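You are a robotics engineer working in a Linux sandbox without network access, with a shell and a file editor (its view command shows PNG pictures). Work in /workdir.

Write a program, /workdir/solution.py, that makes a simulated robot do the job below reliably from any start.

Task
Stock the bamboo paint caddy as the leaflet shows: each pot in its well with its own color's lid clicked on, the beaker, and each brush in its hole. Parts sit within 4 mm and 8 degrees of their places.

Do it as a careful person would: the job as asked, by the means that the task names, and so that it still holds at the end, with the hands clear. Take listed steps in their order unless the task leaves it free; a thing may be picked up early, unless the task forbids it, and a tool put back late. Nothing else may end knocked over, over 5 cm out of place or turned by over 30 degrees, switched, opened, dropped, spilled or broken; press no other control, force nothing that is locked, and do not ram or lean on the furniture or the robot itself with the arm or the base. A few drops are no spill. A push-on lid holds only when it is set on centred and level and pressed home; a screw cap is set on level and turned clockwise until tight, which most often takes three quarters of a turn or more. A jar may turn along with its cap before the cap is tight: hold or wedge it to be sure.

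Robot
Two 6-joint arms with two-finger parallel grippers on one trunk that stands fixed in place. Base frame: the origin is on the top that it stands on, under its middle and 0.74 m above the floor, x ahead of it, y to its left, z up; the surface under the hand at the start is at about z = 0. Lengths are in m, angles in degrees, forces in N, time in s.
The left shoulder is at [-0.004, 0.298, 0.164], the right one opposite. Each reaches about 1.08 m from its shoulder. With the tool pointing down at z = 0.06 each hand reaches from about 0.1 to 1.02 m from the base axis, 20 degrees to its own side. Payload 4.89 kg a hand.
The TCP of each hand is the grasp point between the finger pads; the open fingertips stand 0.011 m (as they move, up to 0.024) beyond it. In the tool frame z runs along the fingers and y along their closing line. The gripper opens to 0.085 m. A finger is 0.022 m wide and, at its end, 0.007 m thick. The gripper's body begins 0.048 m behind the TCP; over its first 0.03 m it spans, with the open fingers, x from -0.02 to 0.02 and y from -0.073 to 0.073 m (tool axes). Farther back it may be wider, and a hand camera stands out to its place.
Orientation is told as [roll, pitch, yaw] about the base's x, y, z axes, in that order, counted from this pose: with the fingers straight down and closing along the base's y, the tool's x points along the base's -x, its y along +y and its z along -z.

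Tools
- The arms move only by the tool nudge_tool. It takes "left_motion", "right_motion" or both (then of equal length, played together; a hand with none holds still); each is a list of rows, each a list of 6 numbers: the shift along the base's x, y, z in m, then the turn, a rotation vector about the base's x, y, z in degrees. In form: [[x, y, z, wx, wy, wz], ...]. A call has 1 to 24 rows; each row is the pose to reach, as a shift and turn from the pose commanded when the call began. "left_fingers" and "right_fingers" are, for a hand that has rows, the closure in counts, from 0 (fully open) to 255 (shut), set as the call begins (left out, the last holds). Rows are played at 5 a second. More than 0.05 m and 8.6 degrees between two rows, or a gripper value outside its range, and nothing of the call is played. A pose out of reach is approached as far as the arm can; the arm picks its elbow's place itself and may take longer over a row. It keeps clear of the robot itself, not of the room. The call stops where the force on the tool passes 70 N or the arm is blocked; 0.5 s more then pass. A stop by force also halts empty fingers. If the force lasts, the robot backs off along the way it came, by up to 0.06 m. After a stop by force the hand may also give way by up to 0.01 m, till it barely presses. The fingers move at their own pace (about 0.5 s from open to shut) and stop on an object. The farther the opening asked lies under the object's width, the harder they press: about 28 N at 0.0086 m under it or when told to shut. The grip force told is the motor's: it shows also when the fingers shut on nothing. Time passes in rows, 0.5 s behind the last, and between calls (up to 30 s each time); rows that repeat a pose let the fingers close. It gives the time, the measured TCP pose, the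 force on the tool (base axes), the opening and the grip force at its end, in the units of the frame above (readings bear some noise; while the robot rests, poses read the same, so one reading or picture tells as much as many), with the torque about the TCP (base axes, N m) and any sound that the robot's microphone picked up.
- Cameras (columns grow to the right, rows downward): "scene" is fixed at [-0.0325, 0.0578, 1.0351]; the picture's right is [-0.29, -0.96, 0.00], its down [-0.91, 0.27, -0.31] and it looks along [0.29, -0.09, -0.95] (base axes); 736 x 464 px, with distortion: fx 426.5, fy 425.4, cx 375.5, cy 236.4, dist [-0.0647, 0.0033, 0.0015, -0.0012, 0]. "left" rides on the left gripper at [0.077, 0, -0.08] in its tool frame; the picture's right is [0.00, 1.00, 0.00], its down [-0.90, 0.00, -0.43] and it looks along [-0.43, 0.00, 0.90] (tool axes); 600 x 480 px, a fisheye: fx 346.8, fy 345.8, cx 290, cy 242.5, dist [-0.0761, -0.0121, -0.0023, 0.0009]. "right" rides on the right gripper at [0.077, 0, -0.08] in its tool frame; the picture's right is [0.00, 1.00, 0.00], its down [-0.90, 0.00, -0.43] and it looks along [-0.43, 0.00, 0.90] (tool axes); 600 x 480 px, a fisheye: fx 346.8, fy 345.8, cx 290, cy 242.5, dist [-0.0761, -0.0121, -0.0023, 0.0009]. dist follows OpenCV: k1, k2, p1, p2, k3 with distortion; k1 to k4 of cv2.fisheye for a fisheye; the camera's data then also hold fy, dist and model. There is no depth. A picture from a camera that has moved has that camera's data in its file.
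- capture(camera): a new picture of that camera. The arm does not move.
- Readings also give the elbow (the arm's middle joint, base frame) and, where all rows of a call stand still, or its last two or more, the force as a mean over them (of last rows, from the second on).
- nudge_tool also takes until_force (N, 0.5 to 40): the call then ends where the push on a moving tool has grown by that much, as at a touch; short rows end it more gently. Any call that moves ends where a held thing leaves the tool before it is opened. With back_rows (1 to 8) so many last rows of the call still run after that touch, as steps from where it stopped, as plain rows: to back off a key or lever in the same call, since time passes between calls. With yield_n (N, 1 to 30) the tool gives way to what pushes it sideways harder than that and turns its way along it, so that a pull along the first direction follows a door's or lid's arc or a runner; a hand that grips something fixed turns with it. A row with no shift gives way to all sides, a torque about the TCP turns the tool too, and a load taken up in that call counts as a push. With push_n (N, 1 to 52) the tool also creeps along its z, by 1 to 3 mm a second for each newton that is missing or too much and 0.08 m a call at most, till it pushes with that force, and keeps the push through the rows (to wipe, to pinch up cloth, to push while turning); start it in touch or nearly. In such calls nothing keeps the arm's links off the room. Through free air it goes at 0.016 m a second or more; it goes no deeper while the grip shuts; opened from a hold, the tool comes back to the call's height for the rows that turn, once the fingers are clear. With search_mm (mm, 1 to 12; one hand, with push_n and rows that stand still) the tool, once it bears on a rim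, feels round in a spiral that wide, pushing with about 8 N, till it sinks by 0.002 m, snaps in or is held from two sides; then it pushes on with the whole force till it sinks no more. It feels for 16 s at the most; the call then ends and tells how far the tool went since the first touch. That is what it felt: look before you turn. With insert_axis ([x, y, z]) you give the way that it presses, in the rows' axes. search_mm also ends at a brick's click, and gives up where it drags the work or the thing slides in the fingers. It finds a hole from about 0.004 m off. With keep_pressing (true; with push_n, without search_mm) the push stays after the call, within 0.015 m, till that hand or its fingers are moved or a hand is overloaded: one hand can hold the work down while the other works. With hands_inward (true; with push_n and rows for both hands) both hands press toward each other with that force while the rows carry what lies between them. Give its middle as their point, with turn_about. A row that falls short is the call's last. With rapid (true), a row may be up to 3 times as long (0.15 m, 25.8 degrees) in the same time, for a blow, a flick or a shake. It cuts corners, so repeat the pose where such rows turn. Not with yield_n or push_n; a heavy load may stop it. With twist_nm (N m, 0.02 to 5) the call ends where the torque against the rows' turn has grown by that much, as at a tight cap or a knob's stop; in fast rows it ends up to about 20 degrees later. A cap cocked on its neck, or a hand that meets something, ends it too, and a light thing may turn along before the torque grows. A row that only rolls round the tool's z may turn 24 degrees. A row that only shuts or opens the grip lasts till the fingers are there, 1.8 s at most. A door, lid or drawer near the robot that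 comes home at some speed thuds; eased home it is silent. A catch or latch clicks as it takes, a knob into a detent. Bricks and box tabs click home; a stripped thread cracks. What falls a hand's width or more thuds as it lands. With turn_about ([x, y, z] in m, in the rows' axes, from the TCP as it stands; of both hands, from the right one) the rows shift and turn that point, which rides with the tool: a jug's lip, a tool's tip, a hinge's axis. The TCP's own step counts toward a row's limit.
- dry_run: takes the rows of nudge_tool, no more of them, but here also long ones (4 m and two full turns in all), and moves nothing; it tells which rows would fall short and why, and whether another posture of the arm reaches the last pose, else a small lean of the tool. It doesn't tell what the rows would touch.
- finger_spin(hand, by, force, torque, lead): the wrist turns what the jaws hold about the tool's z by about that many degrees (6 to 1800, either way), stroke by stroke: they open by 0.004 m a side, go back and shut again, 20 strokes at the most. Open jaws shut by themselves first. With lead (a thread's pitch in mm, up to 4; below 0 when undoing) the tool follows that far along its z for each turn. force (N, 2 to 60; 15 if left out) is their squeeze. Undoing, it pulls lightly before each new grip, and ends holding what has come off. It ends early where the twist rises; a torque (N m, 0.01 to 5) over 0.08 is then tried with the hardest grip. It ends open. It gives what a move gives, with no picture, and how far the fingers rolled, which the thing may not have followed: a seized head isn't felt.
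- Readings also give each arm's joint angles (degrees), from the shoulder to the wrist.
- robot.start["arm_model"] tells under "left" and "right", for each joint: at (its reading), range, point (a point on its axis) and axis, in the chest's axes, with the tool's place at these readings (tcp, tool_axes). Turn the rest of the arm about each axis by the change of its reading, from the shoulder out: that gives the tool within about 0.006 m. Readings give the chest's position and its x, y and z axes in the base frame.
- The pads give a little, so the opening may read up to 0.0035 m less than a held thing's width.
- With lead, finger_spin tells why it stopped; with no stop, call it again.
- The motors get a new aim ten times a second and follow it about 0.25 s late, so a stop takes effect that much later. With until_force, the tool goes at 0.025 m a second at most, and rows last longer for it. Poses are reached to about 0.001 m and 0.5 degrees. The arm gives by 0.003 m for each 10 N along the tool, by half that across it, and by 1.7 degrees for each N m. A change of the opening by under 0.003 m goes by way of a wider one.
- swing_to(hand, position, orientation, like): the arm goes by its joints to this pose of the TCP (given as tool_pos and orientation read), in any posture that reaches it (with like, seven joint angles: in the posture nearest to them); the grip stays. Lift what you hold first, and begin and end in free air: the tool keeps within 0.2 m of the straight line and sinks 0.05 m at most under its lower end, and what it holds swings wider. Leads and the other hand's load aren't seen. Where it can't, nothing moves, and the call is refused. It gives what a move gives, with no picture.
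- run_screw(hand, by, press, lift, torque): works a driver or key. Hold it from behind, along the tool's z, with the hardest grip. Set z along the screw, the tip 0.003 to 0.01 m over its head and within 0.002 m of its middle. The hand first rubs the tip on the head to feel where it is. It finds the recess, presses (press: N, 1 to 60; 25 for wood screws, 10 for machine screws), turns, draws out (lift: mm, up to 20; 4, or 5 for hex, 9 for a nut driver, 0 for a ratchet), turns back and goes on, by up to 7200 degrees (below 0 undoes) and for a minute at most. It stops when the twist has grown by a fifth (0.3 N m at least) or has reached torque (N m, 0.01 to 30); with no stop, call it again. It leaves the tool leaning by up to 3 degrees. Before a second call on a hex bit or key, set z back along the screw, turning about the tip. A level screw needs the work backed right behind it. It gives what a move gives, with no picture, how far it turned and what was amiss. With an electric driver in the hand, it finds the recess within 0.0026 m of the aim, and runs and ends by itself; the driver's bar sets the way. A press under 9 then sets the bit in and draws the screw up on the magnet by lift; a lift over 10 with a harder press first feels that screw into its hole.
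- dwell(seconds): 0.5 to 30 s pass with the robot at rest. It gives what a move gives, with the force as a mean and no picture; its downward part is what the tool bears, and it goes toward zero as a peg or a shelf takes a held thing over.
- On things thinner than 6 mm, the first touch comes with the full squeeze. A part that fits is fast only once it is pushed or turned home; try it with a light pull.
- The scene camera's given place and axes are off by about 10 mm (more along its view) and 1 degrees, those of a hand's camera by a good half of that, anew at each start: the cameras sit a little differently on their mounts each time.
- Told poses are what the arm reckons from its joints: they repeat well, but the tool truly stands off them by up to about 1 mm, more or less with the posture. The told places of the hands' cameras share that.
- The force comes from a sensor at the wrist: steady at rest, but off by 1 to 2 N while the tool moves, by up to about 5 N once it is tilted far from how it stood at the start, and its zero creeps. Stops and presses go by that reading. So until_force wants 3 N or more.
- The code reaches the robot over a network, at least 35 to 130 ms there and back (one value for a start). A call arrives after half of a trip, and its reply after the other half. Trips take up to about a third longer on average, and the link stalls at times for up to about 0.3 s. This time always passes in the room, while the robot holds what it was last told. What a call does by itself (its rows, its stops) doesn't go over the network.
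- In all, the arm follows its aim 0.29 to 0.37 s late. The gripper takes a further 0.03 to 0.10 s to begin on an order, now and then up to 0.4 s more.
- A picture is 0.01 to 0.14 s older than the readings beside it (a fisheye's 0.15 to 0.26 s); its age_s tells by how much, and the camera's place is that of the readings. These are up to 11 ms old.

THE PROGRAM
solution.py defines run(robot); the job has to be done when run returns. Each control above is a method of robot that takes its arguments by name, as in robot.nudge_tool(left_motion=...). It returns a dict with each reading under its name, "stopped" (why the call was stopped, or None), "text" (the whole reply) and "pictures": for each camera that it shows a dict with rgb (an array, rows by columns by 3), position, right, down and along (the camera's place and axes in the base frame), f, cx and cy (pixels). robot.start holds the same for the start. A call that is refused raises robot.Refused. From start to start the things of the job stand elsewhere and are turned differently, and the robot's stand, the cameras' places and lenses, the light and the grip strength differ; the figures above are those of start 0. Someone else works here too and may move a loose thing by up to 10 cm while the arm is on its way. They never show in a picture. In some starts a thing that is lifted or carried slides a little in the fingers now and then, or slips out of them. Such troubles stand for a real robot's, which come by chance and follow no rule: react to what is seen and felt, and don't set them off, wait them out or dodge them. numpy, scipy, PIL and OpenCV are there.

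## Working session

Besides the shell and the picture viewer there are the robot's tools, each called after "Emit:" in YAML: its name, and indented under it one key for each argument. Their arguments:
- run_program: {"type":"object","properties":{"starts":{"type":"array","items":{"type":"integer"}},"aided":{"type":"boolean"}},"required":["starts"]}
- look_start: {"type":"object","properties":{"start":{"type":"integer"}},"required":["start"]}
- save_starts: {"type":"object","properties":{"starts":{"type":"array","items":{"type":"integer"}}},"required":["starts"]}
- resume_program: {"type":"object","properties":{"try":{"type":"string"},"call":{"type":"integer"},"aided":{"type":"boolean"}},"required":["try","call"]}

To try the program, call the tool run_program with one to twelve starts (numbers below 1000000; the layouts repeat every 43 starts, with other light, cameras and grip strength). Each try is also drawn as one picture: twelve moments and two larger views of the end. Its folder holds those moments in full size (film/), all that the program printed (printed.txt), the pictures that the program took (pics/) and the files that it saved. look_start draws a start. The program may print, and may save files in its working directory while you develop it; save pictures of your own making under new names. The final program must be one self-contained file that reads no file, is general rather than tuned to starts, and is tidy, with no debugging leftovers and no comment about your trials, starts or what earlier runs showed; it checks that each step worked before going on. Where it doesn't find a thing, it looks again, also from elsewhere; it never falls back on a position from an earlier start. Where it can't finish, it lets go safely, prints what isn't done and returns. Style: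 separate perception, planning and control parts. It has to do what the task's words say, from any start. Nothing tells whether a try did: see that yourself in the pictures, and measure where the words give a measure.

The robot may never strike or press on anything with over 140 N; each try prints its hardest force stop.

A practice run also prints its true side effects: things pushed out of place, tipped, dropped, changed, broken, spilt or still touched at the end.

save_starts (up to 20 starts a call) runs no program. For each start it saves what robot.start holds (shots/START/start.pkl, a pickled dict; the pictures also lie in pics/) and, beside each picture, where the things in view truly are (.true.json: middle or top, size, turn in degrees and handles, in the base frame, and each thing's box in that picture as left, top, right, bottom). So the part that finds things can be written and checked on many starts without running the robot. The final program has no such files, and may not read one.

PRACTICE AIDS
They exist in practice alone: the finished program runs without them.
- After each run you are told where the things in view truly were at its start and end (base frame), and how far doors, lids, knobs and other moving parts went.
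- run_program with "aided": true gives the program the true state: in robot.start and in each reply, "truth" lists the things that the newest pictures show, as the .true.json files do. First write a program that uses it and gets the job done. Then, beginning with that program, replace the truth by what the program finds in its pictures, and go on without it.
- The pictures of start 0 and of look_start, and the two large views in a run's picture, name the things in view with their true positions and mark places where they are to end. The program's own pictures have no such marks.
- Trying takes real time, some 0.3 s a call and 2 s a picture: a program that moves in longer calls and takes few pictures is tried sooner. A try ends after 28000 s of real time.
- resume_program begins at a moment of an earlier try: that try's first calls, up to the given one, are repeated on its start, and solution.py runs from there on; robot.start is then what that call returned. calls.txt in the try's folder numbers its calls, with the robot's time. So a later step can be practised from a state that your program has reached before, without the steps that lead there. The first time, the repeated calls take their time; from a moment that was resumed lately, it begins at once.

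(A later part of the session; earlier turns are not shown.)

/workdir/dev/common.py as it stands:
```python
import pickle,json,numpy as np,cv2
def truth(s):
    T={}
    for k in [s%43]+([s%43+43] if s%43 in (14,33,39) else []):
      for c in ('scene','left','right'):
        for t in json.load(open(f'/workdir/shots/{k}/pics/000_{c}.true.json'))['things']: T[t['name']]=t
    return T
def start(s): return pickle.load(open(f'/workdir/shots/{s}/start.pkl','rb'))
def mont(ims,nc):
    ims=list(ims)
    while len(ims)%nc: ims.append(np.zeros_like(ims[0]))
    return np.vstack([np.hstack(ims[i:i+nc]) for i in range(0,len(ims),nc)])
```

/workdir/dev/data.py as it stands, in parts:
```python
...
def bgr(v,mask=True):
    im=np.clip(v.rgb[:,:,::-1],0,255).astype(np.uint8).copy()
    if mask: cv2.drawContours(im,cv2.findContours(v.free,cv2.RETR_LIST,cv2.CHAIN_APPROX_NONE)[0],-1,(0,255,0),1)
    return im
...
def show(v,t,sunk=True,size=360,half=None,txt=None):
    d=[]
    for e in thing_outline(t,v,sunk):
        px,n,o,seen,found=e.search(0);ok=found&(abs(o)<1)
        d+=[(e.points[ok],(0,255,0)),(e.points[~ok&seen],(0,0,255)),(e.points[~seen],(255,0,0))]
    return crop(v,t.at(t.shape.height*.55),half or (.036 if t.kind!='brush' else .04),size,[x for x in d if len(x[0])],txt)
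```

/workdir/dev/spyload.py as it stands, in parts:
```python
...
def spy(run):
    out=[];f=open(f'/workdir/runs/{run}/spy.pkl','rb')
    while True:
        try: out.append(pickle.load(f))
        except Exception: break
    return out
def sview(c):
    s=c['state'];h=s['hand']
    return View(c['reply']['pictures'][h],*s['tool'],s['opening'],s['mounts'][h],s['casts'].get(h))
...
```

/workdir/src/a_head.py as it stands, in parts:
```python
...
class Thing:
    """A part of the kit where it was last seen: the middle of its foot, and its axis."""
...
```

View /workdir/runs/014_start5/film.png

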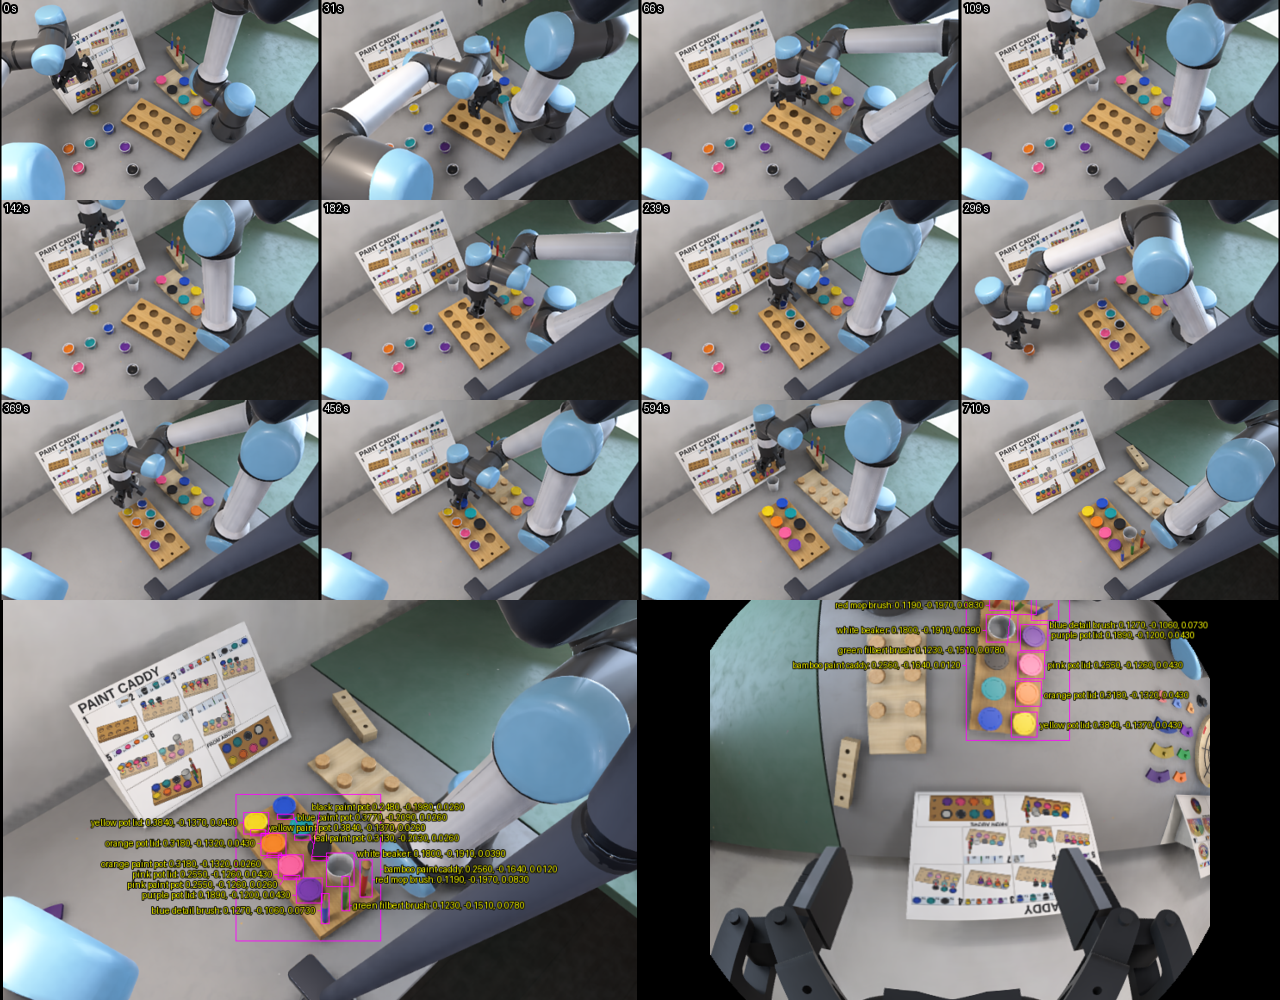

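```bash
cd /workdir; cat src/b1_view.py src/b2_fit.py
```

```text
# ======================================================================================
# Perception
# ======================================================================================

class View:
    """One picture of a hand camera, with the pose of the tool that carried it."""

    def __init__(self, picture, position, axes, opening, mount, cast=None):
        self.rgb = cv2.GaussianBlur(np.asarray(picture["rgb"], np.float32), (0, 0), 0.7)
        self.focal = np.array([picture["f"], picture["fy"]])
        self.middle = np.array([picture["cx"], picture["cy"]])
        self.distortion = np.r_[np.asarray(picture["dist"], float)[::-1], 1.0]
        self.position, self.axes, self.opening = position, axes, opening
        self.eye, self.eye_axes = self.camera(mount)
        self.free = self.unhidden()
        self.cast = colour_cast(self.rgb[self.free > 0][::7]) if cast is None else cast
        self.rgb /= self.cast

    def camera(self, mount):
        """The mount is the camera's shift and turn away from its nominal place, in its own axes."""
        return (self.position + self.axes @ (CAMERA_PLACE + CAMERA_AXES @ mount[:3]),
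                self.axes @ CAMERA_AXES @ turn(mount[3:]))

    def mounted(self, mount):
        view = copy.copy(self)
        view.eye, view.eye_axes = self.camera(mount)
        return view

    def project(self, points):
        local = (points - self.eye) @ self.eye_axes
        across = np.maximum(np.hypot(local[..., 0], local[..., 1]), 1e-9)
        angle = np.minimum(np.arctan2(across, local[..., 2]), 1.35)
        scale = angle * np.polyval(self.distortion, angle ** 2) / across
        return self.middle + self.focal * local[..., :2] * scale[..., None]

    def unhidden(self):
        """Mask of the pixels that lie inside the lens's circle and are not covered by the gripper."""
        mask = np.zeros(self.rgb.shape[:2], np.uint8)
        cv2.circle(mask, self.middle.astype(int).tolist(), int(0.93 * self.focal[0]), 1, -1)
        half, tip = self.opening / 2, fingertip_reach(self.opening)
        sections = [(0.012, half - 0.001, half + 0.009, tip + 0.001), (0.012, half - 0.001, half + 0.016, tip - 0.036),
                    (0.019, half - 0.001, half + 0.033, tip - 0.040), (0.020, 0.003, 0.072, -0.075),
                    (0.020, -0.04, 0.04, -0.070)]
        for side in (-1, 1):
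            for pair in itertools.pairwise(sections):
                corners = [(x, side * y, z) for width, inner, outer, z in pair for x in (-width, width) for y in (inner, outer)]
                self.fill(mask, self.position + np.array(corners) @ self.axes.T, 0)
        return mask

    def fill(self, mask, corners, value):
        cv2.fillConvexPoly(mask, cv2.convexHull(self.project(corners).round().astype(np.int32)), value)

    def covered_by(self, things):
        """Mask of the pixels that these things cover."""
        mask = np.zeros_like(self.free)
        for thing in things:
            self.fill(mask, thing.rims(16, 0.003), 1)
        return mask

    def colours(self, points):
        return lookup(self.rgb, self.project(points))

    def sees(self, points, mask=None):
        return lookup(self.free if mask is None else mask, self.project(points), cv2.INTER_NEAREST) > 0


def lookup(image, pixels, interpolation=cv2.INTER_LINEAR):
    """Values of an image at an array of pixel positions; zero outside it."""
    grid = pixels.astype(np.float32).reshape(pixels.shape[0] if pixels.ndim > 1 else 1, -1, 2)
    return cv2.remap(image, grid, None, interpolation).reshape(pixels.shape[:-1] + image.shape[2:])


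def tint(rgb):
    """The colour without its brightness: zero for grey."""
    shade = np.log(rgb + 12)
    return shade - shade.mean(-1, keepdims=True)


def colour_cast(pixels):
    """The colour of what is grey in truth, which the table, the wall and the paper are."""
    grey = np.zeros(3)
    for spread in (0.25, 0.12, 0.08):
        alike = np.linalg.norm(tint(pixels) - grey, axis=-1) < spread
        if alike.mean() > 0.05:
            grey = np.median(tint(pixels[alike]), axis=0)
    return np.exp(grey)


PROFILE_STEP = 0.25


def slope(profiles):
    """Change per pixel along profiles that run outward across an edge."""
    return gaussian_filter1d(profiles, 0.7 / PROFILE_STEP, axis=1, order=1, mode="nearest") / PROFILE_STEP


def brightening(rgb):
    return slope(rgb[..., 0])


def whitening(rgb):
    return slope(rgb.min(-1))


def wood_ending(rgb):
    return slope(rgb[..., 2] - rgb[..., 0])


def any_change(rgb):
    change = slope(rgb)
    return np.linalg.norm(change - 0.4 * change.mean(-1, keepdims=True), axis=-1)


def dark_line(rgb):
    return 2 * slope(slope(rgb.mean(-1)))


def bright_line(rgb):
    return -dark_line(rgb)


def colour_ending(hue):
    """A cue for the end of this hue, which the end of wood does not give."""
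    off = wrap(hue - WOOD_HUE)
    way = np.exp(-1j * np.radians(WOOD_HUE + np.sign(off) * max(abs(off), 80)))

    def cue(rgb):
        strength = (chroma(rgb) * way).real
        just_inside = np.roll(strength, int(3.5 / PROFILE_STEP), axis=1)
        return slope(-strength) * (just_inside > 0)

    return cue


def chroma(rgb):
    """Colours as complex numbers: the angle is the hue, and white glare adds nothing."""
    return rgb @ np.exp(2j * np.pi * np.arange(3) / 3).astype(np.complex64)


def colourfulness(rgb, hue):
    turned = chroma(rgb) * np.complex64(np.exp(-1j * np.radians(hue)))
    return np.maximum(turned.real - 1.5 * abs(turned.imag), 0)


@dataclass(frozen=True)
class Edge:
    """A line that is to show in a view; seen from there, its outer side is right of its direction."""
    view: View
    points: np.ndarray
    directions: np.ndarray
    cue: callable
    shown: object = True

    def search(self, reach):
        """For each point: its pixel, the outward normal and the offset to the edge along it, both
        counted in tolerances, whether the point is in view, and whether an edge was found."""
        view = self.view
        pixels = view.project(self.points)
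        normals = unit(view.project(self.points + 1e-4 * self.directions) - pixels)[:, ::-1] * [-1, 1]
        scale = view.focal[0] / np.linalg.norm(self.points.mean(0) - view.eye)
        tolerance = max(0.9, 0.0005 * scale)
        width = max(2.2 * tolerance, reach * scale)
        count = int(width / PROFILE_STEP) + 14
        steps = PROFILE_STEP * np.arange(-count, count + 1)
        rgb = lookup(view.rgb, pixels[:, None] + steps[:, None] * normals[:, None])
        response = self.cue(rgb / (rgb.mean((1, 2), keepdims=True) + 20))
        response *= (response == maximum_filter(response, (1, 5))) & (abs(steps) <= width)
        offsets = steps[(response * np.exp(-0.5 * (steps / width) ** 2)).argmax(1)]
        seen = view.sees(self.points) & self.shown
        clear = lookup(view.free, pixels + offsets[:, None] * normals, cv2.INTER_NEAREST) > 0
        return pixels, normals / tolerance, offsets / tolerance, seen, seen & clear & (response.max(1) > 0.018)


@dataclass(frozen=True)
class Fit:
    """A fitted model; support is the share of its lines in view that truly show there."""
    value: object
    support: float
    in_view: float


def fit_edges(model, outline, spread, reach):
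    """Varies the numbers of model(numbers), each about zero with its spread, till its outline lies on the edges."""
    spread = np.asarray(spread, float)
    numbers = np.zeros(len(spread))
    for width in reach * np.array([1.0, 0.7, 0.3, 0.0]):
        edges = outline(model(numbers * spread))
        pixels, normals, offsets, seen, found = map(np.concatenate, zip(*(edge.search(width) for edge in edges)))
        if found.sum() < 6:
            return Fit(model(numbers * spread), 0.0, 0.0)
        effects = []
        for nudge in 0.01 * np.eye(len(spread)):
            moved = [edge.view.project(edge.points) for edge in outline(model((numbers + nudge) * spread))]
            effects.append(((np.vstack(moved) - pixels) * normals).sum(1) / 0.01)
        effects, misses = np.transpose(effects), offsets
        for scale in np.geomspace(max(0.8, np.percentile(abs(offsets[found]), 90)), 0.8, 12):
            weighted = effects.T * found / (1 + (misses / scale) ** 2) ** 2
            step = np.linalg.solve(weighted @ effects + np.eye(len(spread)), weighted @ offsets - numbers)
            misses = offsets - effects @ step
        numbers = numbers + step
    shares = np.concatenate([np.ones(len(edge.points)) * edge.shown / len(edge.points) for edge in edges])
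    return Fit(model(numbers * spread), shares @ (found & (abs(misses) < 1)) / (shares @ seen), shares @ seen / shares.sum())


def caddy_outline(caddy, view):
    """The rims of the wells and holes, and the caddy's border against the table."""
    rings = [circle(from_frame(caddy, [x, y, CADDY_TOP]), UP, radius, 32 if radius > 0.01 else 12)
             for x, y, radius in SEATS.values()]
    points, outward = map(np.vstack, zip(*rings))
    corners = from_frame(caddy, [[*(CADDY_HALF * signs), CADDY_TOP] for signs in ((1, -1), (1, 1), (-1, 1), (-1, -1))])
    sides = np.roll(corners, -1, axis=0) - corners
    border = (corners + np.linspace(0.04, 0.96, 24)[:, None, None] * sides).reshape(-1, 3)
    directions = np.tile(unit(sides), (24, 1))
    border[((view.eye - border) * np.cross(directions, UP)).sum(1) > 0, 2] = 0.0
    return [Edge(view, points, np.cross(UP, outward), brightening), Edge(view, border, directions, wood_ending)]


def fit_caddy(view, caddy, hiding=(), reach=0.008):
    covered = view.covered_by(hiding)

    def outline(frame):
        return [replace(edge, shown=~view.sees(edge.points, covered)) for edge in caddy_outline(frame, view)]

    return fit_edges(lambda change: caddy + change, outline, (0.01, 0.01, 4.0), reach)


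MOUNT_SPREAD = (0.005, 0.005, 0.005, 0.6, 0.6, 0.6)


def fit_mount(views, caddy, mount, reach):
    """The caddy's frame and the camera's mount that agree best with these views of one camera."""
    def outline(value):
        return [edge for view in views for edge in caddy_outline(value[0], view.mounted(value[1]))]

    return fit_edges(lambda change: (caddy + change[:3], mount + change[3:]), outline, (0.02, 0.02, 4.0) + MOUNT_SPREAD, reach)


def ring_edge(view, thing, rings, cue, pick=np.argmax):
    """In each direction the outermost of these rings (height, radius), or the innermost with argmin."""
    _, outward = circle(thing.foot, thing.axis, 0.0, 40)
    heights, radii = np.transpose(rings)
    eye = view.eye - thing.foot
    shown = pick((radii - (outward @ eye)[:, None]) / (eye @ thing.axis - heights), axis=1)
    return Edge(view, thing.at(heights[shown]) + radii[shown, None] * outward, np.cross(thing.axis, outward), cue)


def facing(view, thing):
    """Directions across a thing's axis: toward the camera, and to the camera's right."""
    aside = unit(np.cross(thing.axis, view.eye - thing.foot))
    return np.cross(aside, thing.axis), aside


def flank_edge(view, thing, profile, heights, cue):
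    """Both flanks, at these heights, of a turned shape whose profile is given as (height, radius)."""
    toward, aside = facing(view, thing)
    radii, above = (np.interp(heights + rise, *np.transpose(profile))[:, None] for rise in (0.0, 0.001))
    flare = (above - radii) / 0.001
    eye = view.eye - thing.at(heights)
    cosine = np.clip((radii + flare * (eye @ thing.axis)[:, None]) / (eye @ toward)[:, None], -1, 1)
    outward = [cosine * toward + side * np.sqrt(1 - cosine ** 2) * aside for side in (-1, 1)]
    return Edge(view, np.vstack([thing.at(heights) + radii * way for way in outward]),
                np.vstack([side * (thing.axis + flare * way) for side, way in zip((-1, 1), outward)]), cue)


def arc_edge(view, thing, height, radius, cue, sense=1):
    """The arc of a ring that faces the camera; its outer side is below it, or above it with sense -1."""
    toward, aside = facing(view, thing)
    angles = np.radians(np.linspace(-55, 55, 11))[:, None]
    outward = np.cos(angles) * toward + np.sin(angles) * aside
    return Edge(view, thing.at(height) + radius * outward, sense * np.cross(thing.axis, outward), cue)


def thing_outline(thing, view, sunk):
    """The lines of a part that show well; a sunk one has its foot hidden in a well or hole."""
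    aslant = unit(view.eye - thing.at(thing.shape.height)) @ thing.axis < np.cos(np.radians(15))
    if thing.kind == "lid":
        return [ring_edge(view, thing, LID_SIDE, any_change)]
    if thing.kind == "pot":
        top = [ring_edge(view, thing, POT_PAINT, whitening, np.argmin), ring_edge(view, thing, [POT_RIM], bright_line)]
        side = [arc_edge(view, thing, *POT_FOOT, any_change)]
    elif thing.kind == "beaker":
        top = [ring_edge(view, thing, [BEAKER_RIM], bright_line)]
        side = [arc_edge(view, thing, *BEAKER_WALL[0], any_change),
                flank_edge(view, thing, BEAKER_WALL, np.linspace(0.018, 0.055, 10), any_change)]
    else:
        cue, length = colour_ending(BRUSH_HUES[thing.colour]), thing.shape.height - BRUSH_HEAD
        profile = BRUSH_HANDLE + [(length, 0.0054)]
        top = []
        side = [arc_edge(view, thing, *profile[0], cue), arc_edge(view, thing, *profile[-1], cue, -1),
                flank_edge(view, thing, profile, np.linspace(0.028 if sunk else 0.006, length - 0.012, 16), cue)]
    return top + [replace(edge, shown=aslant) for edge in side[sunk:]]


def fit_thing(views, thing, reach, rise=0.0003, lean=0.3, sunk=True):
    """Fits a part to its outlines; its height and its axis are known to within rise and lean."""
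    pivot = thing.shape.grip_height

    def fit_from(shift):
        def moved(change):
            axis = turn([*change[3:], 0.0]) @ thing.axis
            return replace(thing, foot=thing.at(pivot) + shift + change[:3] - pivot * axis, axis=axis)

        return fit_edges(moved, lambda part: [edge for view in views for edge in thing_outline(part, view, sunk)],
                         (reach, reach, rise, lean, lean), reach)

    fits = [fit_from(np.zeros(3))]
    if 0.15 < fits[0].support < 0.6:
        fits += [fit_from(reach * way) for way in level(np.arange(0.0, 360.0, 90.0))]
    return max(fits, key=lambda fit: fit.support)


def fit_load(view, load, slide, swing):
    """Fits a held part, given in the tool's frame: it may slide and swing along the pads, but hardly across them."""
    pivot = load.shape.grip_height

    def moved(change):
        axis = turn([*change[3:], 0.0]) @ load.axis
        return replace(load, foot=load.at(pivot) + change[:3] - pivot * axis, axis=axis)

    return fit_edges(moved, lambda part: thing_outline(in_base(part, view.position, view.axes), view, False),
                     (0.6 * slide, 0.0006, slide, 0.6, swing), 1.5 * slide)
```

```bash
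cd /workdir; cat src/b3_find.py src/b4_fallen.py; cat dev/spy.py dev/spyload.py
```

```text
TABLE_LOW, TABLE_HIGH = np.array([-0.12, -0.88]), np.array([0.80, 0.56])


def table_grid(step, around=None, within=None):
    """A grid of points on the whole table, or on the part of it around a place."""
    low, high = (TABLE_LOW, TABLE_HIGH) if around is None else (around[:2] - within, around[:2] + within)
    x, y = np.mgrid[low[0]:high[0]:step, low[1]:high[1]:step]
    return np.stack([x, y, 0 * x], -1)


def stencil_grid(step, within):
    count = int(within / step)
    x, y = np.mgrid[-count:count + 1, -count:count + 1] * step
    return np.stack([x, y, 0 * x], -1)


def correlate(image, stencil):
    return cv2.filter2D(image.astype(np.float32), -1, stencil.astype(np.float32), borderType=cv2.BORDER_CONSTANT)


def peaks(scores, size, least, most):
    """Indices of the highest local maxima."""
    found = np.argwhere((scores == maximum_filter(scores, size)) & (scores > least))
    return [tuple(index) for index in found[np.argsort(-scores[tuple(found.T)])[:most]]]


def mosaic(views, points, measure):
    """The mean of a measure of the colour at these points, over the views that see them."""
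    seen = np.array([view.sees(points) for view in views])
    return (seen * [measure(view.colours(points)) for view in views]).sum(0) / np.maximum(seen.sum(0), 1)


def woodiness(rgb):
    return np.clip(colourfulness(rgb, WOOD_HUE) / (rgb.max(-1) + 10), 0, 0.42)


def spot_caddy(views, around=None):
    """The frame of the bamboo-coloured rectangle, roughly, and maybe turned by half a turn."""
    step = 0.004
    grid = table_grid(step, around, 0.32)
    wood = mosaic(views, grid + CADDY_TOP * UP, woodiness)
    best = []
    for yaw in range(0, 180, 3):
        beyond = (abs(into_frame([0, 0, yaw], stencil_grid(step, 0.2))[..., :2]) - CADDY_HALF).max(-1)
        scores = correlate(wood, np.clip(-beyond / step, -1, 1) * (beyond < 0.02))
        index = np.unravel_index(scores.argmax(), scores.shape)
        best.append((scores[index], *grid[index][:2], yaw))
    return np.array(max(best)[1:])


def calibrate(views, around):
    """Finds the empty caddy and the camera's mount from views of one camera; None if they do not agree."""
    alone = []
    for view in views:
        rough = spot_caddy([view], around)
        fits = [fit_mount([view], rough + [0, 0, flip], np.zeros(6), 0.012) for flip in (0, 180)]
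        best = max(fits, key=lambda fit: fit.support)
        if best.support > 0.6 and best.in_view > 0.6:
            alone.append((view, *best.value))
    if len(alone) < 3:
        return None
    marks = np.array([[x, y, CADDY_TOP] for x, y, _ in SEATS.values()])

    def misses(numbers):
        gaps = [view.mounted(numbers[3:]).project(from_frame(numbers[:3], marks))
                - view.mounted(mount).project(from_frame(caddy, marks)) for view, caddy, mount in alone]
        return np.r_[np.ravel(gaps), numbers[3:] / MOUNT_SPREAD]

    numbers = least_squares(misses, np.r_[alone[0][1], np.zeros(6)], x_scale="jac").x
    return fit_mount([view for view, _, _ in alone], numbers[:3], numbers[3:], 0.002)


def ring_votes(view, grid, height, radius):
    """For each grid point, how well the edges in the picture follow a level ring above it."""
    step = grid[1, 0, 0] - grid[0, 0, 0]
    points = grid + height * UP
    shade = np.log(view.colours(points) + 30)
    rise = cv2.Scharr(shade, -1, 0, 1, scale=1 / 32) + 1j * cv2.Scharr(shade, -1, 1, 0, scale=1 / 32)
    lines = gaussian_filter((rise ** 2).mean(-1), 0.7) * view.sees(points)
    lines /= abs(lines) + 0.0006
    offsets = stencil_grid(step, radius + 2 * step) @ [1, 1j, 0]
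    ring = np.exp(-((abs(offsets) - radius) / step) ** 2 + 2j * np.angle(offsets))
    return (correlate(lines.real, ring.real) + correlate(lines.imag, ring.imag)) / abs(ring).sum()


def handle_votes(view, grid, brush):
    """For each grid point, how well a narrow streak of the brush's colour stands over it."""
    step = grid[1, 0, 0] - grid[0, 0, 0]
    disc = (np.linalg.norm(stencil_grid(step, 0.012), axis=-1) < 0.012).astype(np.uint8)
    likeness = np.minimum(colourfulness(view.rgb, BRUSH_HUES[brush.colour]) / (view.rgb.max(-1) + 20) / 0.3, 1) * view.free

    def streak(height):
        return cv2.morphologyEx(lookup(likeness, view.project(grid + brush.at(height))), cv2.MORPH_TOPHAT, disc)

    length = brush.shape.height - BRUSH_HEAD
    return np.mean([streak(height) for height in np.linspace(0.026, length - 0.012, 5)], 0) - 0.3 * streak(length + 0.004)


def top_colour(view, thing):
    """The name of the colour of a pot's paint, of a lid or of the beaker; None if it is none of the kit's."""
    height = POT_PAINT[1][0] if thing.kind == "pot" else thing.shape.height
    rgb = view.colours(np.vstack([circle(thing.at(height), thing.axis, radius, 16)[0] for radius in (0.004, 0.008, 0.012, 0.015)]))
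    saturation = chroma(rgb) / (rgb.max(-1) + 25)
    clear = saturation[np.argsort(abs(saturation))[len(rgb) // 3:]].mean()
    if abs(clear) < 0.19:
        return "white" if thing.kind == "beaker" else "black"
    off, name = min((abs(wrap(hue - np.angle(clear, deg=True))), name) for name, hue in PAINT_HUES.items())
    return name if off < 20 and thing.kind != "beaker" else None


def looks_right(view, thing):
    """Tells pots, lids and wells apart: a pot's rim is paler than what is round it, and a lid is plain."""
    def paleness(radius):
        return np.log(view.colours(circle(thing.at(thing.shape.height), thing.axis, radius, 32)[0]).min(-1) + 40)

    if thing.kind == "pot":
        return np.percentile(paleness(POT_RIM[1]) - paleness(POT_RIM[1] + 0.005), 35) > 0.02
    if thing.kind == "lid":
        return np.ptp(np.percentile([paleness(radius) for radius in (0.005, 0.010, 0.015, 0.021)], [10, 90])) < 0.55
    return True


def sightings(view, sought, around=None, within=0.14):
    """Fits of all the upright parts like the sought one, with their feet at its height, that show in a view."""
    grid = table_grid(0.002, around, within)
    model = Thing(sought.kind, sought.colour, sought.foot[2] * UP)
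    if sought.kind == "brush":
        votes = handle_votes(view, grid, model)
    else:
        height, radius = {"pot": (0.034, 0.0205), "lid": (0.004, 0.0252), "beaker": BEAKER_RIM}[sought.kind]
        votes = ring_votes(view, grid, sought.foot[2] + height, radius)
    found = []
    for index in peaks(votes, 11, 0.35, 24 if sought.kind in ("pot", "lid") else 6):
        thing = replace(model, foot=grid[index] + model.foot)
        if thing.kind != "brush":
            thing = replace(thing, colour=top_colour(view, thing) if unit(view.eye - thing.foot)[2] > 0.62 else None)
        if thing.colour is not None:
            found.append(fit_thing([view], thing, 0.003))
    return [fit for fit in found if fit.support > 0.7 and fit.in_view > 0.75 and looks_right(view, fit.value)]


def stock_sightings(view, names, leaflet):
    """Sightings of parts like these as they stand in stock, other than in the leaflet's pictures."""
    models = {(kind, colour if kind == "brush" else None) for kind, colour in names}
    models = [Thing(*name, Thing(*name, UP).shape.stock_z * UP) for name in models]
    return [fit for model in models for fit in sightings(view, model) if into_frame(leaflet, fit.value.foot)[0] < 0
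            or abs(into_frame(leaflet, fit.value.foot)[1]) > LEAFLET_WIDTH / 2]


def sheet_points(leaflet, across, up):
    """Points on the leaflet's leaning sheet; its frame lies in the middle of the lower edge."""
    across, up = np.broadcast_arrays(across, up)
    lean = np.radians(LEAFLET_LEAN)
    return from_frame(leaflet, np.stack([up * np.sin(lean), across, up * np.cos(lean)], -1))


def find_leaflet(views):
    """Finds the leaflet by its pale lower edge and by the caddy's brown picture above that; None if it is not there."""
    step, half = 0.004, LEAFLET_WIDTH / 2
    grid = table_grid(step)
    picture = sheet_points(np.zeros(3), *LEAFLET_PICTURE)
    pale = mosaic(views, grid, lambda rgb: rgb.min(-1) / 200)
    rise = np.minimum(np.roll(pale, -2, axis=0) - np.roll(pale, 2, axis=0), 0.2) * (np.roll(pale, 2, axis=0) > 0)
    wood = mosaic(views, grid + picture[2] * UP, woodiness)
    guesses = []
    for yaw in range(-21, 22, 3):
        x, y, _ = np.moveaxis(into_frame([0, 0, yaw], stencil_grid(step, 0.24)), -1, 0)
        edge = (abs(x) < step) & (abs(y) < half)
        panel = (abs(x - picture[0]) < 0.015) & (abs(y - picture[1]) < 0.072)
        scores = np.maximum(correlate(rise, edge / edge.sum()), 0) * correlate(wood, panel / panel.sum())
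        guesses += [(scores[index], *grid[index][:2], yaw) for index in peaks(scores, 21, 0, 2)]

    def outline(leaflet):
        across, up = np.linspace(-0.2, 0.2, 30), np.linspace(0.01, 0.15, 15)
        lines = [sheet_points(leaflet, *line) for line in ((across, 0), (half, up), (-half, up[::-1]))]
        return [Edge(view, line, unit(np.gradient(line, axis=0)), whitening) for line in lines for view in views]

    for _, *guess in sorted(guesses, reverse=True)[:3]:
        fit = fit_edges(lambda change: guess + change, outline, (0.02, 0.02, 4.0), 0.015)
        if fit.support > 0.3 and fit.in_view > 0.1:
            return fit.value
    return None


def find_clutter(views, world):
    """Places that no view shows as the plain grey table, other than under the caddy and the parts."""
    grid = table_grid(0.01)
    plain = mosaic(views, grid, lambda rgb: np.linalg.norm(tint(rgb), axis=-1) < 0.11)
    places = grid[plain < 0.3]
    gaps = [apart(places, thing.foot) - thing.shape.radius for thing in world.things.values() if thing.shape.stock_z == 0]
    beyond_caddy = (abs(into_frame(world.caddy, places)[:, :2]) - CADDY_HALF).max(1)
    return places[np.min(gaps + [beyond_caddy], 0) > 0.025]


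def agreed(fits):
    """The parts that the sightings agree on best, by name, no two of them at one place."""
    def weight(thing):
        return sum(fit.support - 0.6 for fit in fits if fit.value.name == thing.name and apart(fit.value.foot, thing.foot) < 0.015)

    things = {}
    for fit in sorted(fits, key=lambda fit: weight(fit.value) + fit.support, reverse=True):
        thing = fit.value
        if weight(thing) > 0.25 and all(apart(thing.foot, known.foot) > 0.032 for known in things.values()):
            things.setdefault(thing.name, thing)
    return things


def confirm(view, thing, reach=0.005):
    """The part as it shows near where it is expected; None if it is not there."""
    fit = fit_thing([view], thing, reach)
    if fit.support > 0.55 and fit.in_view > 0.5 and (thing.kind == "brush" or top_colour(view, fit.value) == thing.colour):
        return fit.value
    return None


def follow_up(view, thing):
    """The part where it is expected, or else where it has been pushed to; None if the view does not show it."""
    found = confirm(view, thing)
    if found is None:
        fits = [fit for fit in sightings(view, thing, thing.foot) if fit.value.name == thing.name]
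        found = max(fits, key=lambda fit: fit.support).value if fits else None
    return found


def follow_up_load(view, load):
    """Fits the held part; that it has slid in the fingers is believed only if the picture is clearly for it."""
    best = fit_load(view, load, 0.0005, 0.4)
    for slide, swing in ((0.003, 4.0), (0.008, 12.0)):
        if best.support < 0.9:
            fit = fit_load(view, load, slide, swing)
            best = fit if fit.support > best.support + 0.1 else best
    return best


def between_pads(load):
    """A part, given in the tool's frame, as the closing pads centre and align it."""
    along_pads = np.array([1.0, 0.0, 1.0])
    axis = unit(load.axis * along_pads)
    return Thing(*load.name, load.at(load.shape.grip_height) * along_pads - load.shape.grip_height * axis, axis)


def with_foot_at(load, position, axes, height):
    """The held part, moved along the camera's line of sight till its foot is at a height that was felt."""
    sight = load.foot - CAMERA_PLACE
    return replace(load, foot=load.foot + sight * (height - in_base(load, position, axes).foot[2]) / (axes @ sight)[2])


def follow_up_caddy(view, caddy, hiding):
    """The caddy where it is expected, or else where it has been pushed to; None if the view does not show it."""
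    fit = fit_caddy(view, caddy, hiding, 0.004)
    if fit.support > 0.6 and fit.in_view > 0.1:
        return fit.value
    rough = spot_caddy([view], caddy)
    rough[2] = caddy[2] + wrap(2 * (rough[2] - caddy[2])) / 2
    fit = fit_caddy(view, rough, [replace(thing, foot=from_frame(rough, into_frame(caddy, thing.foot))) for thing in hiding], 0.012)
    return fit.value if fit.support > 0.6 and fit.in_view > 0.5 else None


def likely_places(view, name, world):
    fits = [fit for fit in stock_sightings(view, [name], world.leaflet) if fit.value.name == name]
    seated = confirm(view, world.seat(name), 0.006)
    return ([seated.middle] if seated else []) + [fit.value.middle for fit in fits]


def fit_anyhow(views, name, place, world):
    shape = Thing(*name, place).shape
    fit = fit_thing(views, Thing(*name, place - shape.height / 2 * UP), 0.005)
    return fit.value if fit.support > 0.6 else None




import pickle as _pickle, time as _time, traceback as _tb, builtins as _b
np.set_printoptions(precision=1,suppress=True,linewidth=250)
_LOG=None
def log(*a): _b.print('   #',*a,file=_LOG,flush=True)
def print(*a): log('PRINT',*a); _b.print(*a)
class Spy:
    """development wrapper: logs every call"""
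    def __init__(s,r):
        global _LOG
        s.r=r; s.start=r.start; s.Refused=r.Refused; s.n=0; s.f=open('spy.pkl','wb'); _LOG=s.t=open('spy.txt','w'); s.job=None
        _pickle.dump(dict(n=0,name='start',args={},reply=r.start),s.f)
    def __getattr__(s,name):
        def call(**a):
            try: r=getattr(s.r,name)(**a)
            except s.r.Refused as e:
                _b.print(s.n,name,'REFUSED',e,file=s.t,flush=True); raise
            s.n+=1;j=s.job;st=None
            if name=='capture':
                T=lambda t:t and (t.kind,t.colour,t.foot,t.axis);h=a['camera']
                st=dict(hand=h,tool=j.control.tool(h),opening=j.control.opening(h),mounts=dict(j.control.mounts),casts=dict(j.control.casts),load=T(j.load),things=[T(t) for t in j.world.things.values()],caddy=j.world.caddy,leaflet=j.world.leaflet,seated=set(j.world.seated),where=[f.name for f in _tb.extract_stack()[-5:-2]])
            _pickle.dump(dict(n=s.n,name=name,args=a,reply=r,state=st),s.f); s.f.flush()
            ex=[l for l in r['text'].split('\n') if not l.startswith(('left_','right_','chest','t:','left joints','right joints','taken','every row','truth','head pan'))]
            h='left' if 'left_motion' in a else 'right'
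            if name=='nudge_tool': _b.print(s.n,r['t'],h[0],len(a[h+'_motion']),r[h+'_tool_pos'],r[h+'_orientation'],'F',r[h+'_force'],'w',r[h+'_gripper_width'],r[h+'_grip_force'],*[x[:90] for x in ex],file=s.t,flush=True)
            else: _b.print(s.n,name,*(st['where'] if st else ex),file=s.t,flush=True)
            return r
        return call
def _wrap(cls,name,after):
    f=getattr(cls,name)
    def g(self,*a,**k):
        r=f(self,*a,**k); after(self,a,r); return r
    g.__name__=name; setattr(cls,name,g)
_wrap(Job,'__init__',lambda j,a,r:setattr(a[0],'job',j))
_wrap(Job,'touch_down',lambda j,a,r:log('touch',j.load.name,'short %.1f'%(r*1e3),'off',(j.held().foot-a[0])[:2]*1e3))
_wrap(Job,'relocate',lambda j,a,r:log('RELOCATE',a,j.world.things.get(a[0])))
_ful=follow_up_load
def follow_up_load(view,load):
    f=_ful(view,load);log('load',load.name,'moved',(f.value.foot-load.foot)*1e3,np.degrees(f.value.axis-load.axis)[:2],'tilt %.1f sup %.2f'%(np.degrees(np.arctan2(f.value.axis[0],-f.value.axis[2])),f.support));return f
_wrap(Job,'check_caddy',lambda j,a,r:log('caddy',j.world.caddy*[1e3,1e3,1]))
_wrap(Job,'stock',lambda j,a,r:log('STOCKED',a,a[0] in j.world.seated,round(_time.process_time())))
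_wrap(Job,'survey',lambda j,a,r:log('SURVEY',j.world.caddy*[1e3,1e3,1],j.world.leaflet*[1e3,1e3,1],len(j.world.things),[m*[1e3,1e3,1e3,1,1,1] for m in j.control.mounts.values()],round(_time.process_time())))
_fit_thing=fit_thing
def fit_thing(views,thing,*a,**k):
    f=_fit_thing(views,thing,*a,**k);w=[x.name for x in _tb.extract_stack()[-5:-1]]
    if 'sightings' not in w and 'notice' not in w: log('fit',w[-1],thing.name,f.value.foot*1e3,(f.value.foot-thing.foot)*1e3,np.degrees(f.value.axis[:2]),f'sup {f.support:.2f} view {f.in_view:.2f}')
    return f
_run=run
def run(robot):
    _run(Spy(robot))
from data import *
def spy(run):
    out=[];f=open(f'/workdir/runs/{run}/spy.pkl','rb')
    while True:
        try: out.append(pickle.load(f))
        except Exception: break
    return out
def sview(c):
    s=c['state'];h=s['hand']
    return View(c['reply']['pictures'][h],*s['tool'],s['opening'],s['mounts'][h],s['casts'].get(h))
def sworld(c):
    s=c['state'];return World({(t[0],t[1]):Thing(*t) for t in s['things']},s['caddy'],s['leaflet'],set(s['seated']))
def sheld(c):
    s=c['state'];return in_base(Thing(*s['load']),*s['tool'])
def struth(c,name):
    T=c['reply'].get('truth') or []
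    if isinstance(T,dict): T=T.get('things',T)
    if isinstance(T,dict): return T.get(name)
    for t in T:
        if t['name']==name: return t
```

```bash
cd /workdir; cat dev/data.py; cat dev/ed.py; grep -n "orange pot\|'orange'" runs/014_start1/spy.txt | head -30; grep -n -B12 -A6 "orange pot: it moved" runs/014_start1/spy.txt | cut -c1-200
```

```text
import glob,os
exec(''.join(open(f).read() for f in sorted(glob.glob('/workdir/src/*.py'))))
from common import *
np.set_printoptions(precision=2,suppress=True,linewidth=200)
LOGS={int(f.split('start')[1].split('/')[0]):f for f in ['/workdir/runs/009_start20/log.pkl']+sorted(glob.glob('/workdir/runs/010_*/log.pkl'))}
def load(s,mounts=None):
    L=pickle.load(open(LOGS[s],'rb'))
    cs={}
    for l in L: l['view']=View(l['picture'],*l['tool'],l['opening'],mounts[l['hand']] if mounts else np.zeros(6),cs.get(l['hand']));cs[l['hand']]=l['view'].cast
    return L
def tworld(T):
    w=World()
    for n,t in T.items():
        k=n.split()
        if k[-1]=='caddy': w.caddy=np.r_[t['centre'][:2],t['yaw']]
        elif k[-1] in ('pot','lid','beaker','brush'): w.things[k[-1],k[0]]=Thing(k[-1],k[0],np.r_[t['centre'][:2],t['foot_top_z'][0]])
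    if all(('lid',c) in w.things for c in ('orange','pink','purple')):
      o,p,u=(w.things['lid',c].foot for c in ('orange','pink','purple'))
      for c,f in (('teal',o+(p-o)/3),('black',o+(p-o)*2/3),('blue',u+(p-o)*2/3)): w.things.setdefault(('lid',c),Thing('lid',c,f))
    return w
def bgr(v,mask=True):
    im=np.clip(v.rgb[:,:,::-1],0,255).astype(np.uint8).copy()
    if mask: cv2.drawContours(im,cv2.findContours(v.free,cv2.RETR_LIST,cv2.CHAIN_APPROX_NONE)[0],-1,(0,255,0),1)
    return im
M0={'left':np.array([-.0062,-.0002,-.0039,-.1,.07,-.53]),'right':np.array([-.0028,.0002,-.0001,.15,.12,-.42])}
def snaps(run):
    out=[];cs={}
    for f in sorted(glob.glob(f'/workdir/runs/{run}/snap_*.pkl')):
        s=pickle.load(open(f,'rb'));h=s['hand']
        if h=='scene': continue
        p=s['pictures'][h]
        if 'last' in s: t,R=read_tool(s['last'],h);o=s['last'][h+'_gripper_width']
        else:
            R=np.c_[p['right'],p['down'],p['along']]@CAMERA_AXES.T;t=p['position']-R@CAMERA_PLACE-(np.array([.0009,-.00055,.0013]) if h=='left' else 0);o=.085
        s['view']=View(p,t,R,o,M0[h],cs.get(h));cs[h]=s['view'].cast;out.append(s)
    return out

def crop(v,p,half,size=300,draw=[],txt=None):
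    c=v.project(p);r=half*v.focal[0]/np.linalg.norm(p-v.eye);k=size/2/r
    A=np.array([[k,0,size/2-k*c[0]],[0,k,size/2-k*c[1]]])
    im=cv2.warpAffine(bgr(v,False),A,(size,size),flags=cv2.INTER_CUBIC)
    for pts,col in draw:
        for q in (v.project(pts)-c)*k+size/2: cv2.circle(im,(q*16).round().astype(int).tolist(),14,col,-1,cv2.LINE_AA,4)
    if txt: cv2.putText(im,txt,(3,14),0,.45,(255,255,255),1,cv2.LINE_AA)
    return im
MOUNTS=pickle.load(open('/workdir/dev/mounts.pkl','rb'))
def show(v,t,sunk=True,size=360,half=None,txt=None):
    d=[]
    for e in thing_outline(t,v,sunk):
        px,n,o,seen,found=e.search(0);ok=found&(abs(o)<1)
        d+=[(e.points[ok],(0,255,0)),(e.points[~ok&seen],(0,0,255)),(e.points[~seen],(255,0,0))]
    return crop(v,t.at(t.shape.height*.55),half or (.036 if t.kind!='brush' else .04),size,[x for x in d if len(x[0])],txt)
def sub(f,a,b,n=1):
    p='/workdir/src/'+f;s=open(p).read();assert s.count(a)>=1,(f,a);open(p,'w').write(s.replace(a,b) if n==0 else s.replace(a,b,n))
def between(f,a,b,new):
    """replace from the start of a up to (not including) b"""
    p='/workdir/src/'+f;s=open(p).read();i=s.index(a);j=s.index(b,i+1) if b else len(s);open(p,'w').write(s[:i]+new+s[j:])
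176:   # fit confirm ('pot', 'orange') [131.2  -0.    0.1] [-0.2 -0.7  0.1] [-0.  -0.1] sup 0.94 view 1.00
179:   # fit close_in ('pot', 'orange') [131.2  -0.    0.1] [0. 0. 0.] [-0.  -0.1] sup 0.00 view 0.00
180:   # PRINT orange pot: it moved while the hand came down
185:   # fit confirm ('pot', 'orange') [131.2  -0.    0.1] [0. 0. 0.] [-0.  -0.1] sup 0.00 view 0.00
186:   # PRINT orange pot: it is not where it was
191:   # fit confirm ('pot', 'orange') [ 237.9 -228.3    8. ] [-8.6  5.5 -0. ] [-0.  0.] sup 0.61 view 0.74
201:   # fit fit_anyhow ('pot', 'orange') [ 241.9 -231.3    7.9] [ 4.  -3.  -0.1] [ 0. -0.] sup 0.21 view 1.00
211:   # fit fit_anyhow ('pot', 'orange') [ 83.1 -32.9  -0.1] [-0.1 -0.2 -0. ] [ 0.1 -0.1] sup 0.86 view 1.00
212:   # RELOCATE (('pot', 'orange'),) Thing(kind='pot', colour='orange', foot=array([ 0.1, -0. , -0. ]), axis=array([ 0., -0.,  1.]), fallen=False)
217:   # fit confirm ('pot', 'orange') [ 83.1 -33.   -0. ] [-0.  -0.1  0. ] [ 0.1 -0.1] sup 0.51 view 1.00
218:   # PRINT orange pot: it is not where it was
223:   # fit confirm ('pot', 'orange') [ 236.3 -229.2    8. ] [-10.2   4.6  -0. ] [-0.  0.] sup 0.55 view 1.00
233:   # fit fit_anyhow ('pot', 'orange') [ 83.3 -33.1  -0.1] [-0.4 -0.2 -0.1] [-0. -0.] sup 0.85 view 1.00
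234:   # RELOCATE (('pot', 'orange'),) Thing(kind='pot', colour='orange', foot=array([ 0.1, -0. , -0. ]), axis=array([-0., -0.,  1.]), fallen=False)
239:   # fit confirm ('pot', 'orange') [ 83.  -33.3  -0.1] [-0.2 -0.2 -0. ] [-0. -0.] sup 0.51 view 1.00
240:   # PRINT orange pot: it is not where it was
247:   # fit confirm ('pot', 'orange') [ 244.2 -224.7    8. ] [-2.3  9.1 -0. ] [-0. -0.] sup 0.30 view 0.38
251:   # fit confirm ('pot', 'orange') [ 241.8 -232.     8. ] [-4.7  1.8 -0. ] [ 0. -0.] sup 0.26 view 1.00
265:   # fit fit_anyhow ('pot', 'orange') [ 83.2 -33.1  -0.1] [-0.4  0.7 -0. ] [-0. -0.] sup 0.76 view 1.00
266:   # RELOCATE (('pot', 'orange'),) Thing(kind='pot', colour='orange', foot=array([ 0.1, -0. , -0. ]), axis=array([-0., -0.,  1.]), fallen=False)
271:   # fit confirm ('pot', 'orange') [ 83.1 -33.2  -0. ] [-0.1 -0.2  0. ] [-0. -0.] sup 0.46 view 1.00
272:   # PRINT orange pot: it is not where it was
277:   # fit confirm ('pot', 'orange') [ 236.7 -229.5    8. ] [-9.8  4.3 -0. ] [-0.  0.] sup 0.57 view 1.00
287:   # fit fit_anyhow ('pot', 'orange') [ 241.5 -232.5    7.9] [ 4.8 -3.  -0.1] [0.1 0. ] sup 0.22 view 1.00
299:   # fit fit_anyhow ('pot', 'orange') [ 83.5 -33.    0.1] [-0.3  0.1  0.1] [-0.1 -0.1] sup 0.85 view 1.00
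300:   # RELOCATE (('pot', 'orange'),) Thing(kind='pot', colour='orange', foot=array([ 0.1, -0. ,  0. ]), axis=array([-0., -0.,  1.]), fallen=False)
305:   # fit confirm ('pot', 'orange') [ 83.2 -32.9   0.1] [-0.3  0.   0. ] [-0.1 -0.1] sup 0.49 view 1.00
306:   # PRINT orange pot: it is not where it was
311:   # fit confirm ('pot', 'orange') [ 236.5 -229.3    8. ] [-10.    4.5  -0. ] [-0.  0.] sup 0.57 view 1.00
321:   # fit fit_anyhow ('pot', 'orange') [ 239. -229.    8.] [2.5 0.3 0. ] [ 0. -0.] sup 0.10 view 1.00
168-134 226.0 r 2 [0.3103, -0.219, 0.0513] [-0.2, 0.4, 9.8] F [0.8, 0.2, 0.9] w 0.0508 0.1
169-135 228.0 r 6 [0.3103, -0.2192, 0.1264] [-0.2, 0.4, 9.8] F [0.9, 0.0, -0.3] w 0.0508 0.1
170-136 capture g stock advance
171-   # fit confirm ('pot', 'pink') [ 310.3 -219.3    8.2] [0.4 0.2 0.2] [-0.1 -0.1] sup 0.90 view 1.00
172-   # STOCKED (('pot', 'pink'),) True 34
173-137 dry_run
174-138 232.8 r 12 [0.1326, 0.001, 0.1177] [0.4, 10.0, 30.2] F [0.9, -0.2, 0.0] w 0.0561 0.1
175-139 capture advance fetch close_in
176-   # fit confirm ('pot', 'orange') [131.2  -0.    0.1] [-0.2 -0.7  0.1] [-0.  -0.1] sup 0.94 view 1.00
177-140 235.0 r 6 [0.1326, 0.0009, 0.0709] [-0.1, 9.8, 30.1] F [0.6, 0.6, 0.6] w 0.0561 0.1
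178-141 capture advance fetch close_in
179-   # fit close_in ('pot', 'orange') [131.2  -0.    0.1] [0. 0. 0.] [-0.  -0.1] sup 0.00 view 0.00
180:   # PRINT orange pot: it moved while the hand came down
181-142 236.7 r 4 [0.1326, 0.0009, 0.071] [-0.1, 9.8, 30.1] F [0.4, 0.2, 0.9] w 0.0561 0.0
182-143 dry_run
183-144 239.9 r 6 [0.1324, 0.0006, 0.1185] [-0.1, 9.8, 30.1] F [0.7, -0.1, -0.2] w 0.0561 0.1
184-145 capture advance fetch close_in
185-   # fit confirm ('pot', 'orange') [131.2  -0.    0.1] [0. 0. 0.] [-0.  -0.1] sup 0.00 view 0.00
186-   # PRINT orange pot: it is not where it was
```

```bash
cd /workdir/dev; sed -n 212,218p ../runs/014_start1/spy.txt | cut -c1-150; cat > t1.py <<'E'
from spyload import *
S=spy('014_start1')
C=[c for c in S if c['name']=='capture' and 'close_in' in c['state']['where'] and 144<c['n']<200]
ims=[]
for c in C[:3]:
    v=sview(c);t=Thing('pot','orange',np.array([.0831,-.033,0]))
    ims+=[cv2.resize(bgr(v),(450,360)),show(v,t)]
cv2.imwrite('t.png',np.vstack([np.hstack(ims[i:i+2]) for i in range(0,4,2)]))
E
OMP_NUM_THREADS=1 python t1.py
```

```text
   # RELOCATE (('pot', 'orange'),) Thing(kind='pot', colour='orange', foot=array([ 0.1, -0. , -0. ]), axis=array([ 0., -0.,  1.]), fallen=False)
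168 dry_run
169 276.7 r 18 [0.0969, -0.0828, 0.1568] [0.2, 0.5, 54.2] F [0.5, 0.8, 0.5] w 0.0561 0.0
170 281.1 r 18 [0.0854, -0.0348, 0.1177] [-0.3, 20.2, -40.0] F [0.8, -0.2, 1.1] w 0.0561 0.2
171 capture advance fetch close_in
   # fit confirm ('pot', 'orange') [ 83.1 -33.   -0. ] [-0.  -0.1  0. ] [ 0.1 -0.1] sup 0.51 view 1.00
   # PRINT orange pot: it is not where it was
```

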